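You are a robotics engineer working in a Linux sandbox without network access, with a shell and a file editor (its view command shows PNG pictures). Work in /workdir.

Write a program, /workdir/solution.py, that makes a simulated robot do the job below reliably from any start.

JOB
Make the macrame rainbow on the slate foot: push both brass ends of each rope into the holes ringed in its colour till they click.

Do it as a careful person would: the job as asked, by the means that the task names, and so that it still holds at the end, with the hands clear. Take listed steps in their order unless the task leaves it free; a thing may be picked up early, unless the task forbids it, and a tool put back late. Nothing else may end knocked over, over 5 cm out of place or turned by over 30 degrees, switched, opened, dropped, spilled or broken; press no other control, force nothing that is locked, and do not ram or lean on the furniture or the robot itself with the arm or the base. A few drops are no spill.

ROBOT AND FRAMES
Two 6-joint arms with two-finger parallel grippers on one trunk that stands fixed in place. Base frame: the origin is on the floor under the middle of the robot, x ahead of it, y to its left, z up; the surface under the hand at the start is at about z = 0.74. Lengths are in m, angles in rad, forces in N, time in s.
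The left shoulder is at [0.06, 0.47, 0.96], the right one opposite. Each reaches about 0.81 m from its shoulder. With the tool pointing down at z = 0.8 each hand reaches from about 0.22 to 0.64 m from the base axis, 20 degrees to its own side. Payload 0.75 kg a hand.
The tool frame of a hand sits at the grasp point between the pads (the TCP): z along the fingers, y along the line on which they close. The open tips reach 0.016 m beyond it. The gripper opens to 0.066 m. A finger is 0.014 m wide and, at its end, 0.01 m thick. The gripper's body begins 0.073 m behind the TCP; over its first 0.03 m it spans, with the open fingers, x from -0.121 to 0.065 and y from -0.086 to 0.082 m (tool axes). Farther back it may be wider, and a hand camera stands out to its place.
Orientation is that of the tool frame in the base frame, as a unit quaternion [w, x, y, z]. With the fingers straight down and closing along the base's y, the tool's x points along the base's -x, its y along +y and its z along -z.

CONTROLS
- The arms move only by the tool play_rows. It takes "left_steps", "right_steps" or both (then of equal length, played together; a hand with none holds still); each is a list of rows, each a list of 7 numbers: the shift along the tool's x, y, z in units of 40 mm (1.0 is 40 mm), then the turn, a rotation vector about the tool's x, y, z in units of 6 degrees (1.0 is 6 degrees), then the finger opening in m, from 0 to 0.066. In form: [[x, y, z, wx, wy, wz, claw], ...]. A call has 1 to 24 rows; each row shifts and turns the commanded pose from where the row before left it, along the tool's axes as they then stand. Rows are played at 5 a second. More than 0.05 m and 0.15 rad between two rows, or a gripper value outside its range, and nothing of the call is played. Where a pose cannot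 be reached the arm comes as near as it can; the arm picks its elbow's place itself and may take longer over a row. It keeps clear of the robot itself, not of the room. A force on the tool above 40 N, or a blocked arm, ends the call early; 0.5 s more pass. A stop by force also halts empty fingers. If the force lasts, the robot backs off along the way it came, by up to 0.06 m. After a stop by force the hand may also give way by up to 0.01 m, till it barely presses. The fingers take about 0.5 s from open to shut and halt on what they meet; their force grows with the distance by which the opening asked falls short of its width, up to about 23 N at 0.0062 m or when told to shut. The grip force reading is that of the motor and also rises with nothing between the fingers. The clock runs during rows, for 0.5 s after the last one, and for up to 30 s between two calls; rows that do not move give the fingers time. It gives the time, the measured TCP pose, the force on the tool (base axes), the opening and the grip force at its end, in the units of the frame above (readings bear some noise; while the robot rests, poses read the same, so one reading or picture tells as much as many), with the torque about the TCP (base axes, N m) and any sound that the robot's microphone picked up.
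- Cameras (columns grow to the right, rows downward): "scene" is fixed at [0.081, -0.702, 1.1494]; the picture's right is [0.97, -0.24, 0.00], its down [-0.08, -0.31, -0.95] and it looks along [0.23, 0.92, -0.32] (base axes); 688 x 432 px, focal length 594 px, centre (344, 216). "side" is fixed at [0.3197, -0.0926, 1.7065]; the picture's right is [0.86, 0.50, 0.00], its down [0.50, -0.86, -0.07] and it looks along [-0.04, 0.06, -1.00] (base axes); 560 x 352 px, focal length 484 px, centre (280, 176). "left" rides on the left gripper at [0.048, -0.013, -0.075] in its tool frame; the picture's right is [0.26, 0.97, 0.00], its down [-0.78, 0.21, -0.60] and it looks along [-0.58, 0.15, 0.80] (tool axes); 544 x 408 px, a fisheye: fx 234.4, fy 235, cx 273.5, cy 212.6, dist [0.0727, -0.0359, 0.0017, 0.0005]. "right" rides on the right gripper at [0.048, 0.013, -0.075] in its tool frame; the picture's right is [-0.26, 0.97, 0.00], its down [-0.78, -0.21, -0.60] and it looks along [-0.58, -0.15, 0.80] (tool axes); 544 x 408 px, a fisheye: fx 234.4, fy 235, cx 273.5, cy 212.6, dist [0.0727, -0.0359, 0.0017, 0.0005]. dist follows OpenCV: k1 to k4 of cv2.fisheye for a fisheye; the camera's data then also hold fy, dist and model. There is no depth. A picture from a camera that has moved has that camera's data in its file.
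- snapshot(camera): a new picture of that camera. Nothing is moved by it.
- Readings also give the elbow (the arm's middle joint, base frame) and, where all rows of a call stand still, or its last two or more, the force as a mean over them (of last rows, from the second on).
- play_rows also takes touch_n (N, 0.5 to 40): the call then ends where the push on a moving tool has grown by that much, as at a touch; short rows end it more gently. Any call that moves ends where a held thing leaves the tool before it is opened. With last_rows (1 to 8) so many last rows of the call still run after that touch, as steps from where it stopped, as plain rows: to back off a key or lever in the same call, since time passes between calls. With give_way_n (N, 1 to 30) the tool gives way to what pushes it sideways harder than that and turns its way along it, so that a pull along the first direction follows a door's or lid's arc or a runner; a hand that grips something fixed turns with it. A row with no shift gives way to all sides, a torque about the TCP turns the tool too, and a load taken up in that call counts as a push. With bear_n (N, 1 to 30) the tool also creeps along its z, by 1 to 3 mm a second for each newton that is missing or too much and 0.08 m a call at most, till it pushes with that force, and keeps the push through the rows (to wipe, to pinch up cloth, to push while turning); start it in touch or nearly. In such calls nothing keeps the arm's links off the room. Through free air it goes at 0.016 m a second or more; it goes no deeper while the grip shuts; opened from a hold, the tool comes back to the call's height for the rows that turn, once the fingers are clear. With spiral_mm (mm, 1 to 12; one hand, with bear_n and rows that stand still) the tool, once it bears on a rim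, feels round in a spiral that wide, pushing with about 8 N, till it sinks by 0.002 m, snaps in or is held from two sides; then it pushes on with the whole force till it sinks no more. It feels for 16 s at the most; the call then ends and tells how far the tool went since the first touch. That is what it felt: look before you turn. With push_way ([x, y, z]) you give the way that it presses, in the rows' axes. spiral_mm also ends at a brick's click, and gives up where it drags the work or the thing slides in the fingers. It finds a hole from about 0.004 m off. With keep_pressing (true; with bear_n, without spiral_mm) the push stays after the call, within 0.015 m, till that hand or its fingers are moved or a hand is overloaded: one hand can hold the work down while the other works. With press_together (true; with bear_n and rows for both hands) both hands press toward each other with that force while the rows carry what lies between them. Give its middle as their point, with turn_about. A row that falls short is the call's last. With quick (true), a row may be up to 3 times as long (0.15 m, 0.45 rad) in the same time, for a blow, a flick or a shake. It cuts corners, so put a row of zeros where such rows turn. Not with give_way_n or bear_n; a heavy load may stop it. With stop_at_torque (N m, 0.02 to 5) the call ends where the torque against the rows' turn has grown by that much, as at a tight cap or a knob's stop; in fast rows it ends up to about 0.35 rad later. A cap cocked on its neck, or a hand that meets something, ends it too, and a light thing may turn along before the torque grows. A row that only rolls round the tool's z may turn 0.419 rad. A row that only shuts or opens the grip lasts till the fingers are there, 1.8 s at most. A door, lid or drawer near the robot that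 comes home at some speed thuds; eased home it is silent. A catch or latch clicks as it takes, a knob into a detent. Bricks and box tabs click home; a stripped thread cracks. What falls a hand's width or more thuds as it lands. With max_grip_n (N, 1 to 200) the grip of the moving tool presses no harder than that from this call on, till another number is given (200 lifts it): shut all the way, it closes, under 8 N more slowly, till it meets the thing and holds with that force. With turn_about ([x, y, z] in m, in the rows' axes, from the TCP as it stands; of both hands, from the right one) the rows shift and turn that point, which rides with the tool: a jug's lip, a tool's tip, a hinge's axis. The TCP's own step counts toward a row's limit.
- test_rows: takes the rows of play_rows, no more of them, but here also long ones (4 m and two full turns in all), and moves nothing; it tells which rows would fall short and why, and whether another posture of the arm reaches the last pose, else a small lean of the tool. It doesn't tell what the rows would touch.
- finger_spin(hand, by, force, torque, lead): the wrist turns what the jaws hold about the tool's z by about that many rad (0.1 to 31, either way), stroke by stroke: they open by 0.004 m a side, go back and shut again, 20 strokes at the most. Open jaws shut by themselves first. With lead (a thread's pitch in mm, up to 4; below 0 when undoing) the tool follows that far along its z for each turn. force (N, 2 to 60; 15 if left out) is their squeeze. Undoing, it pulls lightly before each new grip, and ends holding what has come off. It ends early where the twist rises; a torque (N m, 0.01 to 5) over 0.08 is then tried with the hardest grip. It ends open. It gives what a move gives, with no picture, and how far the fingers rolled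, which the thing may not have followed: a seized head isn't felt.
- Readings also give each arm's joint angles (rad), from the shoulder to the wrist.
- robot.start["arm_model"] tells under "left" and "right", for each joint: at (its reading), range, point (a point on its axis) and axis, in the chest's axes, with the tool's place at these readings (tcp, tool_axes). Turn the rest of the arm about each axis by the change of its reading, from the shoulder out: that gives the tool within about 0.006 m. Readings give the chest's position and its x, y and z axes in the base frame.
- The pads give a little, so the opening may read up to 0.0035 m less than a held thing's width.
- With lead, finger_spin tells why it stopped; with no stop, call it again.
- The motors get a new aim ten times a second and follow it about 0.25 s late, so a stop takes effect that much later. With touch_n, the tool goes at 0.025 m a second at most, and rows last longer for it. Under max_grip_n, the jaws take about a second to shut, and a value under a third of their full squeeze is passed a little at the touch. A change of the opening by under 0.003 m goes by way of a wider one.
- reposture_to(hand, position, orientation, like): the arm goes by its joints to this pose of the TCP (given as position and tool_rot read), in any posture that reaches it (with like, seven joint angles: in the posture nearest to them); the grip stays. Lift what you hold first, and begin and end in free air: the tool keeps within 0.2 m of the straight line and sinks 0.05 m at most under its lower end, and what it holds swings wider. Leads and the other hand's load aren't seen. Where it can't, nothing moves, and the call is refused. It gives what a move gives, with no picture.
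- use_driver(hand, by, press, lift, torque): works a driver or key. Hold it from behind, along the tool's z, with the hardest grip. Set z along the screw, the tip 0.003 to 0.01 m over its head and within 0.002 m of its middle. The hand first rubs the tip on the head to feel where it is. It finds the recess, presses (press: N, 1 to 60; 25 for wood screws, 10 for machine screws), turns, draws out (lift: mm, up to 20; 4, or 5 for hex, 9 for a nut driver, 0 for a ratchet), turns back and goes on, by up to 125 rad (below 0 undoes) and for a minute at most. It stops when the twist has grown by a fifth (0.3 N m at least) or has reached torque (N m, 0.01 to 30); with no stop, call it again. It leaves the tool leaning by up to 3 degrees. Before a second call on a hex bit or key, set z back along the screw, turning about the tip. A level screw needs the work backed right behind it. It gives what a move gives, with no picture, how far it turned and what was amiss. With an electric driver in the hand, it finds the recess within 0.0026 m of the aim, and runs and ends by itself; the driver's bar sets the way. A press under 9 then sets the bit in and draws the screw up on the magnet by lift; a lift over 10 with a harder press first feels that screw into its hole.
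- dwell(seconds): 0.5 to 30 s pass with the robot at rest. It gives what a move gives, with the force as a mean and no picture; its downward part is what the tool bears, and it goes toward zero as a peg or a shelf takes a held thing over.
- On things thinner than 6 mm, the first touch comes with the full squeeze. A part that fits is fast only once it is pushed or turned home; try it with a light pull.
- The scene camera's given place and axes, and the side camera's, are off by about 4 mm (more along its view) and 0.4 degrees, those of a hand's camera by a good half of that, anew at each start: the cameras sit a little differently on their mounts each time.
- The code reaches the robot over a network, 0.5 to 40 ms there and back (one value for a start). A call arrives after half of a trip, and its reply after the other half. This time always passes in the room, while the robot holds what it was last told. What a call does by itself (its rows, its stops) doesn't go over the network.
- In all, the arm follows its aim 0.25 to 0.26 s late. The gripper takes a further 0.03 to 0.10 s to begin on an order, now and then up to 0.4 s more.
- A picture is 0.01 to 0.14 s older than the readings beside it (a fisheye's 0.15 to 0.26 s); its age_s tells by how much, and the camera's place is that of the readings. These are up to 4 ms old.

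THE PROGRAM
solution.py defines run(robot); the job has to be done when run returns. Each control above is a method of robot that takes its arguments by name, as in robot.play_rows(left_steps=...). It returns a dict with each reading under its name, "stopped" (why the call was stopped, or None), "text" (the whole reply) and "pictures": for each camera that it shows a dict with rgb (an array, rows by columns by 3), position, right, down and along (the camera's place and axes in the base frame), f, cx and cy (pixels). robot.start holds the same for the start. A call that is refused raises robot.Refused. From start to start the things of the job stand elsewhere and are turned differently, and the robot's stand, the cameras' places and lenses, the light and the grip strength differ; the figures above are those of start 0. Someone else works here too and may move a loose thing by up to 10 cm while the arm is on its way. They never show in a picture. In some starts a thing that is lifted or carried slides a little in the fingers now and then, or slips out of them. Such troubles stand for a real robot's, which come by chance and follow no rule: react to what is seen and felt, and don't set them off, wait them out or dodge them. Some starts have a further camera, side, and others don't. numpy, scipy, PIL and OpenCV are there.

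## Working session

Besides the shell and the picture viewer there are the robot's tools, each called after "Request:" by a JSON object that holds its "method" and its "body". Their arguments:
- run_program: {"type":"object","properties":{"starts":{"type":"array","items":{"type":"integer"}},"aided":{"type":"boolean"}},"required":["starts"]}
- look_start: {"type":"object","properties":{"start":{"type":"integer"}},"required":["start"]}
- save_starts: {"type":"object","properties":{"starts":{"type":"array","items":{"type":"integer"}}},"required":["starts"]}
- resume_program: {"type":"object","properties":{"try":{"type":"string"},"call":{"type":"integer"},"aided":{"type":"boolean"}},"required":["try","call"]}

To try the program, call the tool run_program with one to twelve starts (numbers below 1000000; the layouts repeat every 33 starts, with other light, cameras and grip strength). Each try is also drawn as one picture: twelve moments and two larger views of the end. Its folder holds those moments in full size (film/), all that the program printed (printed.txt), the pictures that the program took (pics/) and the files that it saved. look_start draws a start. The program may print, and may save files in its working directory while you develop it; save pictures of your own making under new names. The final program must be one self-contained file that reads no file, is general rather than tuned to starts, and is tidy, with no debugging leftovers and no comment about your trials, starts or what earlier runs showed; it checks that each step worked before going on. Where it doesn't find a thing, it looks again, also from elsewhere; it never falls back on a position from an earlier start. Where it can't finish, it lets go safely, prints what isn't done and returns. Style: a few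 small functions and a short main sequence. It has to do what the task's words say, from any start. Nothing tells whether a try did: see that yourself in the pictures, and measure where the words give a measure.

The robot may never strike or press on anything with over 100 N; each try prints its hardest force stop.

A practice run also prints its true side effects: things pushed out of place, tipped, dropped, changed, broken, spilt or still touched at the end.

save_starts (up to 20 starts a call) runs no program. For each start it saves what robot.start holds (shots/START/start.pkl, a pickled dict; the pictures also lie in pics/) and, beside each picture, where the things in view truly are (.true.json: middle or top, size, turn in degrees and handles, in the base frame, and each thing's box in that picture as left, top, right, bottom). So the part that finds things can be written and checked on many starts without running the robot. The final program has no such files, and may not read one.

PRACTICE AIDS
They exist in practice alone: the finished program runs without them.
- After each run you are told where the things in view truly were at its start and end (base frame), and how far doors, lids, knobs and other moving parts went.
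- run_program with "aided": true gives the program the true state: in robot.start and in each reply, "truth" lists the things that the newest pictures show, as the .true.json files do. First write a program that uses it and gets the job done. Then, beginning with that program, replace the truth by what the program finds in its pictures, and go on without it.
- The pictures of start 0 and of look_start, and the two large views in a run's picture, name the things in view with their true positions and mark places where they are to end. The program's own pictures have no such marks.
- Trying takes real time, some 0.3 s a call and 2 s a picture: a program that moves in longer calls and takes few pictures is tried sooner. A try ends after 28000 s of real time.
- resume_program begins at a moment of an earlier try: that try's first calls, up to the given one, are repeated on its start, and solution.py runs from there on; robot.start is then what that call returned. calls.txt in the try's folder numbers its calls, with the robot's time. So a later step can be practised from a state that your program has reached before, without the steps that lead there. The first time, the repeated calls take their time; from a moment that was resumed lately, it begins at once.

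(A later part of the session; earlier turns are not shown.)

View /workdir/view/a.png

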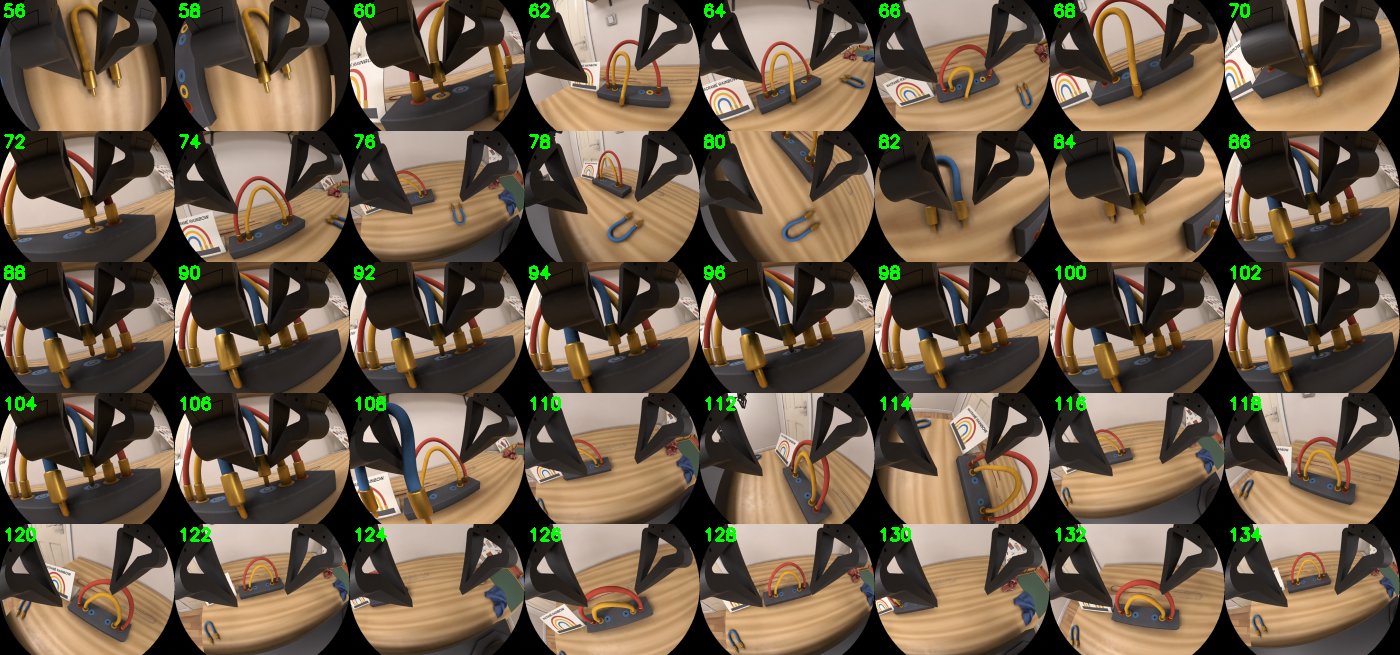

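```bash
cd /workdir; wc -l src/p?.py; cat src/p4.py
```

```text
  391 src/p1.py
  179 src/p2.py
  449 src/p3.py
  657 src/p4.py
 1676 total


# ---------------------------------------------------------------- planning

HELD_OPENING, RELEASE_OPENING, APPROACH = 0.015, 0.019, 0.06
MOST_FAILURES, MOST_REGRIPS = 14, 5
DOUBTFUL = 0.55  # a plug that scores less is often something else
# Ways to set the jaws: opening and offset, then the cost of a rope under either finger and of the way itself.
# A finger that hugs the ferrule slides down into the groove beside it and wedges a neighbour aside.
JAWS = {(0.029, 0): ((300, 300), 0), (0.02, 0): ((120, 120), 0.25),
        (0.021, 0.0035): ((50, 300), 0.2), (0.021, -0.0035): ((300, 50), 0.2)}
SLANTED_JAWS = {(0.038, 0): ((300, 300), 0.4)}
Grasp = collections.namedtuple("Grasp", "cost plug tool opening wrist")


def ideal_hold(angle):
    """A plug in the tool frame, gripped behind the ferrule's middle, its pin at an angle to the fingers."""
    axis = np.array([np.sin(angle), 0, np.cos(angle)])
    return Plug(np.array([0.002, 0, 0.01]) + 0.0025 * axis, axis)


def holding(plug, sideways, held):
    """The tool pose that puts the held plug in another's place, the fingers closing along `sideways`."""
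    return plug.frame(sideways) @ np.linalg.inv(held.frame(Y))


def drawn_back(tool, distance=APPROACH):
    return tool @ pose(-distance * Z)


def over_hole(hole, heading, held, height):
    return holding(Plug(hole + (height + PIN_TIP) * Z, -Z), turn(Z * heading) @ Y, held)


def headings(arm, hole, held):
    """The directions from which the hand can put the held plug in a hole, the best first."""
    options = []
    for off_square in np.radians(np.arange(-40, 41, 4)):
        heading = arm.calibration.x[-1] + off_square
        tools = [over_hole(hole, heading, held, height) for height in (-0.014, 0.02)]
        if arm.choose_wrist(tools):
            gap = arm.room.clearance(tools, HELD_OPENING)
            stretch = np.linalg.norm(to_world(tools[0], -HAND * Z) - SHOULDER)
            if gap > 0.0005:
                options.append((abs(off_square) + 200 * max(0.004 - gap, 0) + 30 * max(stretch - 0.575, 0), heading))
    return [heading for _, heading in sorted(options)]


def grasps(arm, plug, ropes, angles, slant=0):
    """Ways to grip a plug, the best first: deep, with room for the hand, and with no rope under the fingers.

    With a slant the jaws do not stand square to the plug; they turn it as they shut.
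    """
    cells = np.vstack([*ropes.values(), np.zeros(3)])
    others = cKDTree(cells[plug.distance(cells, 0.03) > 0.0115])
    plug = Plug(plug.centre, turn(Z * slant) @ plug.axis, plug.colour, plug.score)
    across = plug.frame(unit(np.cross(plug.axis, (0.1, 0.2, 1))))[:3, :3]
    options = []
    for (opening, aside), (fear, toll) in (SLANTED_JAWS if slant else JAWS).items():
        fingers, fear = np.array([finger_points(opening, side) for side in (-1, 1)]), np.array(fear)
        toll += 1.2 * (opening < 0.025 and not plug.colour)  # a piece of rope is gripped without a close look
        toll += 0.8 * (aside != 0 and plug.centre[2] > TABLE + 0.015)  # a hugging finger pushes a standing plug away
        toll += 3 * (0 < plug.score < DOUBTFUL)
        for angle, roll in np.radians(grid(angles, np.arange(0, 360, 5))):
            tool = holding(plug, across @ (np.cos(roll), np.sin(roll), 0), ideal_hold(angle)) @ pose(aside * Y)
            shallow = max(TABLE + 0.0005 - to_world(tool, fingers)[..., 2].min(), 0) / max(-tool[2, 2], 0.15)
            way_in = [drawn_back(tool, shallow + back) for back in (0, 0.015, 0.035, APPROACH)]
            if tool[2, 2] > -0.15 or shallow > 0.0045 or not (wrist := arm.choose_wrist(way_in)):
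                continue
            tips, body = (np.concatenate([to_world(t, points) for t in way_in], -2) for points in (fingers, HAND_BODY))
            gap = min(arm.room.gaps(np.vstack(tips))[1].min(), np.min(arm.room.gaps(body)) - 0.006)
            if gap > 0.001 and not arm.room.behind_arch(tool):
                on_tips, on_body = (np.maximum(0.005 - others.query(points, distance_upper_bound=0.01)[0], 0)
                                    for points in (tips, body))
                cost = (300 * shallow + 8 * (shallow > 0) * tool[2, 1] ** 2 + 150 * max(0.008 - gap, 0)
                        + fear @ (on_tips.max(1) + on_tips.sum(1) / 50) + 60 * on_body.max()
                        + 80 * max(-arm.room.from_arches(body, 2), 0)
                        + np.radians(max(angles)) - angle + toll + 1.5 * arm.room.repetition(way_in[0]))
                options.append(Grasp(cost, plug, way_in[0], opening, wrist))
    return sorted(options, key=lambda grasp: grasp.cost)


def leash_path(arm, start, end, held, rise):
    """Joint angles between two postures that lead the held plug on a level line and turn it little, or None.

    Where a seated plug stands in the way, the line bows out to the front.
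    """
    path = [start, *joint_stops(start, end, min(0.3, 0.4 * np.abs(end - start).max()))]
    places = np.linspace(*(to_world(arm.calibration.hand(q), held.centre) for q in (start, end)), len(path))
    places[:, 2] = places[:, 2].max() + rise
    gaps = arm.room.gaps(np.linspace(places[0], places[-1], 30))[1]
    if gaps.min() < min(gaps[0] - 0.001, FERRULE_RADIUS + 0.005):
        places -= 0.03 * np.outer(np.sin(np.linspace(0, np.pi, len(path))), arm.calibration.foot()[:3, 0])
    path = [arm.calibration.bring(q, held.centre, place) for q, place in zip(path, places)]
    if any(q is None for q in path):
        return None
    tools = [arm.calibration.hand(q) for q in path]
    turns = [np.linalg.norm(twist_between(*pair)[3:]) for pair in [(tools[0], tools[-1]), *zip(tools, tools[1:])]]
    winds_rope = sum(turns[1:]) > min(turns[0] + 0.7, 2.1)
    return None if winds_rope or arm.room.clearance(tools, HELD_OPENING) < 0.002 else path


def plan_leash(arm, start, held):
    """For a plug whose rope is already fast: the way to its hole and the heading there, or None."""
    hole = arm.room.hole(held.colour, -min(arm.room.seated[held.colour]))
    for heading in headings(arm, hole, held)[:5]:
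        tools = [over_hole(hole, heading, held, height) for height in (0.012, -0.014)]
        ends = [arm.calibration.joints_for(tools[0], wrist) for wrist in (1, -1) if arm.choose_wrist(tools, [wrist])]
        for end in sorted(ends, key=lambda q: np.abs(q - start).max()):
            for rise in (0.008, 0.025, 0.05):
                if (path := leash_path(arm, start, end, held, rise)) is not None:
                    return path, heading
    return None


def plan_grasp(arm, plugs, ropes):
    """The best grasp of any of these plugs, or None; a second end must also get to its hole."""
    options = [grasp for plug in plugs for grasp in grasps(arm, plug, ropes, (46, 54, 62))[:20]]
    for grasp in sorted(options, key=lambda grasp: grasp.cost - 3 * grasp.plug.score):
        if not arm.room.seated[grasp.plug.colour]:
            return grasp
        held = grasp.plug.seen_from(grasp.tool)
        held.centre[1] = 0
        for wrist in (grasp.wrist, -grasp.wrist):
            if (arm.choose_wrist([drawn_back(grasp.tool), grasp.tool], [wrist])
                    and plan_leash(arm, arm.calibration.joints_for(grasp.tool, wrist), held)):
                return grasp._replace(wrist=wrist)
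    return None


def first_that_drags(arm, options, shift, lift=0):
    """The first of these grasps from which the hand can rise and make this shift, and the poses it then passes."""
    for grasp in options:
        way = [shifted(grasp.tool, step) for step in ((shift[2] + lift) * Z, shift + lift * Z, shift)]
        passed = [grasp.tool, *np.linspace(way[0], way[1], 8), way[2]]
        wrist = arm.choose_wrist([drawn_back(grasp.tool), *passed, drawn_back(way[2])])
        if wrist and arm.room.clearance(passed[1:], grasp.opening) > 0.004:
            return grasp._replace(wrist=wrist), way if lift else way[:2]
    return None


def hidden_ends(room, views, colour, cells):
    """Where the loose end of a fast rope may hang unseen: under the leg that comes down away from its holes."""
    x, y, z = to_local(room.calibration.foot(), cells).T
    leg = cells[(np.hypot(x, abs(y) - HOLE_OFFSET[colour]) > 0.02) & (abs(z - 0.03) < 0.015)]
    leg = leg[(room.gaps(leg)[1] > 0.015) & (sum(view.shows(colour, leg) for view in views) > 2.1)]
    if len(leg) < 10:
        return []
    thickest = max(cKDTree(leg).query_ball_point(leg, 0.018), key=len)
    return [Plug(leg[thickest].mean(0) - 0.035 * Z, -Z, colour, DOUBTFUL)]


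def plan_rehang(arm, plugs, ropes):
    """Where to grip a rope that is fast at one end, and how to shift its other end to the front of the foot."""
    for plug in sorted(plugs, key=lambda plug: -plug.score):
        pieces = [Plug(plug.centre - back * plug.axis, plug.axis) for back in (0, 0.03, 0.045)]
        options = [grasp for piece in pieces for grasp in grasps(arm, piece, ropes, (30, 50, 70, 90, 110))[:8]]
        shift = to_world(arm.calibration.foot(), -(0.03 + HOLE_OFFSET[plug.colour] / 2) * X) - plug.centre
        shift[2] = max(FOOT_TOP - plug.tip()[2], 0) + 0.008
        if drag := first_that_drags(arm, sorted(options, key=lambda grasp: grasp.cost), shift):
            return drag
    return None


def rope_pieces(cells, plugs):
    """The ends and short pieces of a rope on the table, each facing both ways, in the form of plugs."""
    lines = [(plug.centre[:2], plug.axis[:2]) for plug in plugs]
    for near in sorted(cKDTree(cells).query_ball_point(cells, 0.015), key=len, reverse=True):
        centre = cells[near, :2].mean(0)
        if len(near) > 20 and all(np.linalg.norm(centre - other) > 0.025 for other, _ in lines):
            lines.append((centre, np.linalg.svd(cells[near, :2] - centre)[2][0]))
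    return [Plug(np.r_[centre, TABLE + FERRULE_RADIUS], np.r_[way * axis, 0])
            for centre, axis in lines for way in (1, -1)]


def plan_drag(arm, colour, plugs, ropes, lift=0):
    """Where to grip a lying rope and how to shift it into the open, lifted so far on the way; or None.

    The shift goes partly sideways and the grip leads it, which draws the two ends apart.
    A rope that reaches under the platform is drawn well out, or it would slide off the table's edge there.
    """
    lying = arm.room.lying_part(ropes[colour])
    whole = np.vstack([lying[::10], *((plug.centre, plug.tip()) for plug in plugs)])
    if len(whole) < 2:
        return None
    sideways = np.r_[np.linalg.svd(whole[:, :2] - whole[:, :2].mean(0), full_matrices=False)[2][1], 0]
    cells = np.vstack(list(ropes.values()))
    others = cKDTree(np.vstack([cells[cKDTree(whole).query(cells)[0] > 0.018], np.zeros(3)]))
    outward = 0.15 if whole[:, 0].min() < PLATFORM_EDGE + 0.025 else -1

    def crowding(shift):
        way = [whole + share * shift for share in (0, 0.25, 0.5, 0.75, 1)]
        gaps = [arm.room.gaps(points)[1].min() for points in way]
        apart = np.array([others.query(points)[0] for points in way])
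        outside = np.maximum((0.3, -0.42) - way[-1].min(0)[:2], 0) + np.maximum(way[-1].max(0)[:2] - (0.44, 0.08), 0)
        return (0.15 * np.linalg.norm(shift) + outside.sum() + max(0.04 - abs(shift @ sideways), 0)
                + max(0.05 - gaps[-1], 0) + 10 * max(min(gaps[0], 0.02) - min(gaps), 0)
                + 3 * max(0.04 - apart[-1].min(), 0) + np.mean(apart[1:] < 0.015) + 2 * max(outward - shift[0], 0))

    shifts = grid(np.arange(-0.2, 0.21, 0.02), np.arange(-0.32, 0.3, 0.02), [0])
    pieces = rope_pieces(lying[lying[:, 2] < TABLE + 0.013], plugs)
    options = [grasp for piece in pieces for slant in (0, -0.55, 0.55)
               for grasp in grasps(arm, piece, ropes, (60, 75, 90), slant)[:2]]
    shortest = np.clip(0.04 * len(arm.room.tried), 0.045, 0.22)  # where short shifts did not help, go farther
    for shift in sorted(shifts[np.linalg.norm(shifts, axis=1) > shortest], key=crowding)[:200]:
        lead = 4 * unit(shift) + 10 * sideways * np.sign(shift @ sideways)
        options.sort(key=lambda grasp: grasp.cost - grasp.plug.centre @ lead)
        if drag := first_that_drags(arm, options, shift + 0.008 * Z, lift):
            return drag
    return None


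# ---------------------------------------------------------------- the steps

# Ways to look at a rope: the hand's heading and tilt in degrees, and the camera's distance.
LYING_SIGHTS = ((60, 20, 0.24), (0, -18, 0.24), (70, -25, 0.24))
STANDING_SIGHTS = ((40, 40, 0.24), (0, 0, 0.3), (-15, 40, 0.24), (10, 60, 0.22))


def survey_foot(arm):
    """Find the foot and the card beside it."""
    views = []
    for x, y, heading, tilt in ((0.48, -0.08, 0, 12), (0.48, -0.2, 10, 25), (0.5, 0.05, 30, 30), (0.4, -0.1, 0, 0)):
        views += arm.views_of((x, y, TABLE), [(heading, tilt, 0.33)])
        if arm.calibration.foot_known():
            beside = to_world(arm.calibration.foot(), 0.18 * Y - 0.03 * X)
            arm.room.card = find_card(views + arm.views_of(beside, [(0, 42, 0.32), (20, 20, 0.3), (90, 20, 0.3)]))
            return
    raise Trouble("the foot was not found")


def survey_rope(arm, colour, attempt):
    """Views that show where a rope's loose ends are, roughly, and that place; it varies with the attempt."""
    if arm.room.seated[colour]:
        front, along = ((1, 0.3), (0.4, -1), (0.4, 1.2))[attempt % 3]
        side = min(arm.room.seated[colour])
        return [], to_world(arm.calibration.foot(), HOLE_OFFSET[colour] * (along * side * Y - front * X))
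    x = (0.28, 0.33, 0.25)[attempt % 3]
    views = [view for y in (-0.05, -0.2, -0.35) for view in arm.views_of((x, y, TABLE), [(0, 0, 0.38)])]
    lying = arm.room.lying_part(find_ropes(views)[colour])
    return views, lying.mean(0) if len(lying) else to_world(arm.calibration.foot(), -0.03 * X)


def loose_ends(room, views, colour):
    plugs = [plug for plug in find_plugs(views, colour, 0.3 if room.seated[colour] else 0.5)
             if np.all(room.gaps(np.array([plug.centre, plug.tip()]))[1] > (0.003, -0.004))]
    return [plug for plug in plugs if plug.score > plugs[0].score - 0.15][:2 - len(room.seated[colour])]


def find_ends(arm, colour, attempt):
    """A rope's loose ends and the views that show them; doubtful ones are looked at from closer by."""
    views, target = survey_rope(arm, colour, attempt)
    sights = np.array(STANDING_SIGHTS if arm.room.seated[colour] else LYING_SIGHTS) + ((0, 25, -20)[attempt % 3], 0, 0)
    views += arm.views_of(target, sights)
    if not views:
        raise Trouble("the rope cannot be looked at")
    plugs = loose_ends(arm.room, views, colour)
    if plugs and plugs[0].score < 0.75:
        views += arm.views_of(np.mean([plug.centre for plug in plugs], 0), sights[-2:] + (20, 0, -0.05))
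        plugs = loose_ends(arm.room, views, colour)
    return plugs, views


def close_on(arm, tool, opening, plug=None):
    """Move in along the fingers, which may just meet the table, and shut them. A plug is sighted on the way."""
< truncated lines 272-338 >
....04 + 2 * offset, 0.02, 5)]
        way_in = strides(down[-1], over_hole(hole, heading, held, 0.008), 0.02)
        path = [arm.calibration.joints_for(tool, wrist) for tool in down]
        if all(q is not None for q in path) and arm.choose_wrist([down[-1], way_in[-1]], [wrist]):
            tight = max(0.008 - arm.room.clearance([*down, *way_in[:-1]], HELD_OPENING), 0)
            travel = np.abs(np.diff([arm.q, *path], axis=0)).max(1) @ (0.3, 1, 1, 1, 1)
            options.append((30 * tight + 0.15 * (1 - share) + aside + 0.01 * travel, path))
    return min(options, key=lambda option: option[0])[1] if options else None


def carry_first(arm, held, side):
    """Bring a plug upright to its hole, low from the front, so that the other end trails in front of the foot."""
    for heading in headings(arm, arm.room.hole(held.colour, side), held):
        if path := plan_landing(arm, arm.room.hole(held.colour, side), heading, held, side):
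            break
    else:
        raise Trouble("the hole is out of reach")
    arm.swing(arm.calibration.hand(path[0]), np.sign(path[0][4]), least_height=arm.tool[2, 3])
    arm.follow(path[1:])
    held = check_hold(arm, held)
    hole = arm.room.hole(held.colour, side)
    front = (to_world(arm.tool, held.tip()) - hole) * (1, 1, 0)
    for share in (0.7, 0):
        arm.glide(over_hole(hole + share * front, heading, held, 0.008), 0.012)
    return heading


def carry_second(arm, held):
    plan = plan_leash(arm, arm.q, held)
    if plan is None:
        raise Trouble("no way to the hole")
    arm.follow(plan[0])
    return plan[1]


def pin_depth(arm, held):
    return FOOT_TOP - to_world(arm.tool, held.tip())[2]


def enter_hole(arm, held, side, heading, probe):
    """Hover over the hole, a little beyond or short of it by `probe`, and lower the pin gently."""
    for look in range(5):
        goal = over_hole(arm.room.hole(held.colour, side) + probe * turn(Z * heading) @ X, heading, held, 0.003)
        miss = to_world(arm.tool, held.tip()) - to_world(goal, held.tip())
        if look == 4 or np.linalg.norm(miss * (1, 1, 0.4)) < 0.0012:
            break
        arm.settle(goal)
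        held = steadied(held, check_hold(arm, held))
    for depth in (0.003, 0.006, 0.009, 0.009):
        arm.glide(shifted(goal, -depth * Z), 0.003)
    return held


def steadied(held, seen):
    """The mean of two measurements of the held plug, unless it has slid between them."""
    if abs((seen.tip() - held.tip()) @ X) > 0.002:
        return seen
    return Plug((held.centre + seen.centre) / 2, held.axis + seen.axis, held.colour, seen.score)


def push(arm, held, start, force, rock=(0, 0)):
    """Bear on the plug while tipping it by so many degrees about its pin. Returns whether it pays to go on.

    The wrist yields outwards, which would wedge the pin, so the push leans back against the drift from `start`.
    """
    outward = np.cross(held.axis, Y)
    drift = (to_local(start, to_world(arm.tool, held.centre)) - held.centre) @ outward
    way = unit(held.axis - np.clip(0.2 + drift / 0.006, -0.2, 0.6) * outward)
    rows = np.c_[np.zeros((4, 3)), np.outer([1, 1, 1, 0], rock[0] * Y + rock[1] * outward) / 18, np.zeros(4)]
    reply = arm.robot.play_rows(right_steps=rows.tolist(), bear_n=force, give_way_n=1, push_way=way.tolist(),
                                turn_about=(held.tip() - 0.006 * held.axis).tolist())
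    return not (arm.read(reply)["stopped"] or arm.clicked or arm.width < 0.0125)


def press(arm, held):
    """Push the pin down ever harder till it clicks, rocking it if it sticks.

    The depth tells when to give up: too little and it has missed the hole, too much and it slides in the fingers.
    """
    start, circle = arm.tool, np.array([(1, 0), (0, 1), (-1, 0), (0, -1)])
    rocks = np.diff(np.vstack([np.zeros((6, 2)), 2 * circle, 4 * circle, (0, 0)]), axis=0)
    for force, rock in zip([4, 8, 12, 15] + [18] * 3 + [21] * 6 + [24], rocks):
        if not push(arm, held, start, force, rock) or force > 15 and not 0.0055 < pin_depth(arm, held) < 0.016:
            break
    if arm.clicked and arm.width > 0.0125:
        push(arm, held, start, 15)
    arm.calibration.doubt_foot(0.002)
    arm.relax()


def resists_pull(arm):
    pulled = shifted(arm.tool, 0.007 * Z)
    arm.glide(pulled, 0.004)
    short = pulled[2, 3] - arm.tool[2, 3]
    arm.relax()
    return short > 0.0035


def latches(arm, held):
    """Press a plug that stands in its hole. Returns whether it clicked and then bore a light pull."""
    press(arm, held)
    if arm.width < 0.0125 and not arm.clicked:
        raise Trouble("the plug slipped out of the fingers")
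    return arm.clicked and resists_pull(arm)


def leave_standing(arm):
    """Let go of a plug that sticks in its hole short of the click, to take a fresh hold of it later."""
    arm.relax()
    let_go(arm)
    raise Trouble("the pin sticks in its hole")


def withdraw(arm, held):
    """Lift the pin clear of the foot, pulling too lightly to lift the foot with it. Returns the plug as held."""
    arm.relax()
    asked = arm.tool[2, 3]
    while pin_depth(arm, held) > -0.004:
        if asked - arm.tool[2, 3] > 0.011:
            leave_standing(arm)
        arm.glide(shifted(arm.tool, 0.005 * Z), 0.003)
        asked += 0.005
    held = check_hold(arm, held)
    arm.clicked = False
    return held


def leave_seated(arm, held, side):
    """Press a latched plug right down, as the latch has some play, and let go."""
    arm.room.mark_seated(held.colour, side)
    start = arm.tool
    for force in (8, 15, 22):
        if arm.width > 0.0125:
            push(arm, held, start, force)
    arm.relax()
    let_go(arm)


def push_home(arm, held, side, heading):
    """Put the pin in its hole and press it home; where it misses the hole, try a little to either side."""
    for misses, probe in enumerate((-0.0015, 0.0005, -0.0037, -0.0005, -0.0025, 0.003, -0.006)):
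        home = over_hole(arm.room.hole(held.colour, side), heading, held, -0.014)
        if arm.room.clearance([home], HELD_OPENING) < -0.001:
            raise Trouble("the plug has slid too far between the fingers")
        arm.room.unsure = (held.colour, side)
        held = enter_hole(arm, held, side, heading, probe)
        if pin_depth(arm, held) > 0.003 or misses > 2:  # the rope's other end may be propping the hand up
            if latches(arm, held):
                return leave_seated(arm, held, side)
            held = check_hold(arm, held)
            if pin_depth(arm, held) > 0.005:
                leave_standing(arm)
        held = withdraw(arm, held)
    raise Trouble("the pin did not go home")


def press_again(arm, colour, side):
    """Take a fresh hold of a plug that stands in its hole, each time from another side; press it or set it in anew."""
    plug, held = Plug(arm.room.hole(colour, side) + (FERRULE_HALF + 0.005) * Z, -Z, colour), ideal_hold(np.radians(54))
    held.colour = colour
    for heading in np.roll(headings(arm, arm.room.hole(colour, side), held), -3 * (arm.room.regrips - 1)):
        tool = holding(plug, turn(Z * heading) @ Y, held)
        if wrist := arm.choose_wrist([drawn_back(tool), tool]):
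            arm.swing(drawn_back(tool), wrist)
            arm.look()
            inward = -0.0015 * side * arm.calibration.foot()[:3, 1]  # away from the neighbour already seated
            tool[:2, 3] += (arm.room.hole(colour, side) + inward - plug.centre)[:2]
            close_on(arm, tool, 0.022)
            if latches(arm, held):
                return leave_seated(arm, held, side)
            return push_home(arm, withdraw(arm, held), side, heading)
    raise Trouble("the hole is out of reach")


def let_go(arm):
    """Open a little, back away, and open wide. Where there is no room behind, the hand goes more upwards."""
    arm.grip(min(max(RELEASE_OPENING, arm.width + 0.004, arm.opening), WIDE_OPEN))
    arm.glide(drawn_back(arm.tool, 0.035), 0.008)
    retreats = [shifted(drawn_back(arm.tool, back), (0.07 - back) * Z) for back in (0.05, 0.025, 0)]
    arm.glide(max(retreats, key=lambda tool: min(arm.room.clearance([tool], arm.opening), 0.01)))
    arm.grip(WIDE_OPEN)


def set_down(arm):
    """Lower what the hand holds to the table, clear of the foot."""
    points = np.vstack([hand_points(RELEASE_OPENING), ideal_hold(np.radians(54)).tip()])
    for back in np.arange(0, 0.15, 0.02):
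        above_table = shifted(arm.tool, -back * arm.calibration.foot()[:3, 0])
        drop = arm.room.gaps(to_world(above_table, points))[0].min() - 0.008
        if drop < 0.01 or all(arm.room.gaps(to_world(above_table, points) - share * drop * Z)[1].min() > 0.008
                              for share in (0, 0.5, 1)):
            break
    if drop >= 0.01:
        for tool in (shifted(arm.tool, 0.015 * Z), shifted(above_table, 0.015 * Z), shifted(above_table, -drop * Z)):
            arm.glide(tool, 0.01)


def recover(arm):
    """After a step went wrong: take the load off the hand, put down what it holds and let go."""
    for step in (Arm.relax, set_down, let_go, let_go):
        if arm.opening < WIDE_OPEN and (step is not set_down or arm.opening < 0.006 < arm.width and not arm.clicked):
            with contextlib.suppress(Trouble, arm.robot.Refused):
                step(arm)


def rope_in_the_way(room, colour, plugs, views, ropes):
    """Another loose rope that lies across this loose one, or against one of these plugs; or None."""
    lying = room.lying_part(ropes[colour])
    for other in (c for c, sides in room.seated.items() if c != colour and not sides):
        if not room.seated[colour] and len(lying) and lies_across(views, colour, other, lying):
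            return other
        for plug in plugs:
            distances = plug.distance(room.on_open_table(ropes[other], 0.05))
            if np.sum((distances > 0.012) & (distances < 0.03)) > 25:
                return other
    return None


def choose_grasp(arm, colour, attempt):
    """A grasp of a loose end, the views, and the side of its hole. If the end is hard to get at, a rope is shifted.

    A rope that crosses itself untwists if the end of its lower leg goes in first.
    """
    fast = arm.room.seated[colour]
    for good_enough in (3, np.inf) if fast else (1.2, 2, np.inf):
        ends, views = find_ends(arm, colour, attempt)
        ropes = find_ropes(views)
        plugs = ends if fast or attempt > 7 else lower_ends(views, ends, ropes)
        grasp, drag = plan_grasp(arm, plugs, ropes), None
        to_free = plugs if attempt % 3 < 2 and (len(plugs) < len(ends) or fast and arm.room.tried) else []
        if good_enough < np.inf and (other := rope_in_the_way(arm.room, colour, to_free, views, ropes)):
            its_plugs, its_views = find_ends(arm, other, attempt)
            drag = plan_drag(arm, other, its_plugs, find_ropes(its_views), lift=0 if fast else 0.08)
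        if not drag and (grasp.cost if grasp else 99) > good_enough:
            drag = (plan_rehang(arm, plugs + hidden_ends(arm.room, views, colour, ropes[colour]), ropes) if fast
                    else plan_drag(arm, colour, plugs, ropes))
        if not drag:
            break
        drag_clear(arm, *drag)
    if grasp is None:
        raise Trouble("no loose end can be gripped")
    if fast:
        return grasp, views, -min(fast)
    path = follow_rope(grasp.plug, ends, ropes)
    return grasp, views, -1 if bends_left(path, ropes[colour]) else 1  # the rope must arch towards its other hole


def plug_one_end(arm, colour, attempt):
    arm.clicked, arm.room.regrips = False, 0
    grasp, views, side = choose_grasp(arm, colour, attempt)
    held = pick_up(arm, grasp, views, fussy=attempt % 3 < 2)
    if arm.room.seated[colour]:
        heading = carry_second(arm, held)
    else:
        arm.glide(shifted(arm.tool, 0.04 * Z), 0.01)
        held = check_hold(arm, held)
        arm.rise(1.0)
        heading = carry_first(arm, held, side)
    push_home(arm, check_hold(arm, held), side, heading)


def survey_holes(arm):
    """Look at the foot. Returns the holes, as colour and side, seen with their plug in them, and those seen empty."""
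    views = arm.views_of(arm.calibration.foot()[:3, 3], [(20, 45, 0.26), (-10, 45, 0.26)])
    if not views:
        raise Trouble("the foot cannot be looked at")
    stub, rim = grid([0], [-0.003, 0, 0.003], [-0.003, 0, 0.003]), grid([-0.007, 0.007], [-0.007, 0.007], [0])
    filled, empty = set(), set()
    for view, colour, side in itertools.product(views, HOLE_OFFSET, (-1, 1)):
        ring, brass, rope = (view.shows(material, arm.room.hole(colour, side) + points).mean() for material, points
                             in ((colour, rim), ("yellow", stub + 0.018 * Z), (colour, stub + 0.035 * Z)))
        if min(brass, rope) > 0.3:
            filled.add((colour, side))
        elif ring > 0.5 and brass < 0.2:
            empty.add((colour, side))
    return filled, empty - filled


def inspect(arm):
    """Press home an end that was left standing in its hole, and strike off one that has left a finished arch."""
    room, (filled, empty) = arm.room, survey_holes(arm)
    if room.unsure in filled and room.regrips < MOST_REGRIPS:
        room.regrips += 1
        press_again(arm, *room.unsure)
    elif room.unsure in filled:
        room.mark_seated(*room.unsure, clicked=arm.clicked)
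    elif room.unsure in empty:
        room.unsure = None
    for colour, side in empty:
        if len(room.seated[colour]) == 2:
            room.seated[colour].remove(side)
            raise Trouble(f"an end of the {colour} rope has come out")


def next_job(room, failures):
    """The outermost rope that still has an end to plug in, with the number of its ends seated; or None."""
    jobs = [(colour, len(sides)) for colour, sides in room.seated.items() if len(sides) < 2]
    return next((job for job in jobs if failures[job] < MOST_FAILURES), None)


def run(robot):
    park_left_hand(robot)
    arm = Arm(robot)
    arm.look()
    home, failures = arm.tool, collections.Counter()
    while job := next_job(arm.room, failures):
        try:
            if arm.room.card is None:
                survey_foot(arm)
            if arm.room.unsure:
                inspect(arm)
            if job == next_job(arm.room, failures):
                plug_one_end(arm, job[0], failures[job])
            if len(arm.room.seated[job[0]]) == 2:
                inspect(arm)
        except (Trouble, robot.Refused) as trouble:
            print(f"{job[0]} rope: {trouble}")
            failures[job] += 1
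            recover(arm)
    with contextlib.suppress(Trouble, robot.Refused):
        arm.swing(home, 1)
    for colour, sides in arm.room.seated.items():
        if len(sides) < 2:
            print(f"Not done: {2 - len(sides)} end(s) of the {colour} rope are not plugged in.")
    for colour, _ in arm.room.unclicked:
        print(f"Not done: an end of the {colour} rope stands in its hole but has not clicked.")
```

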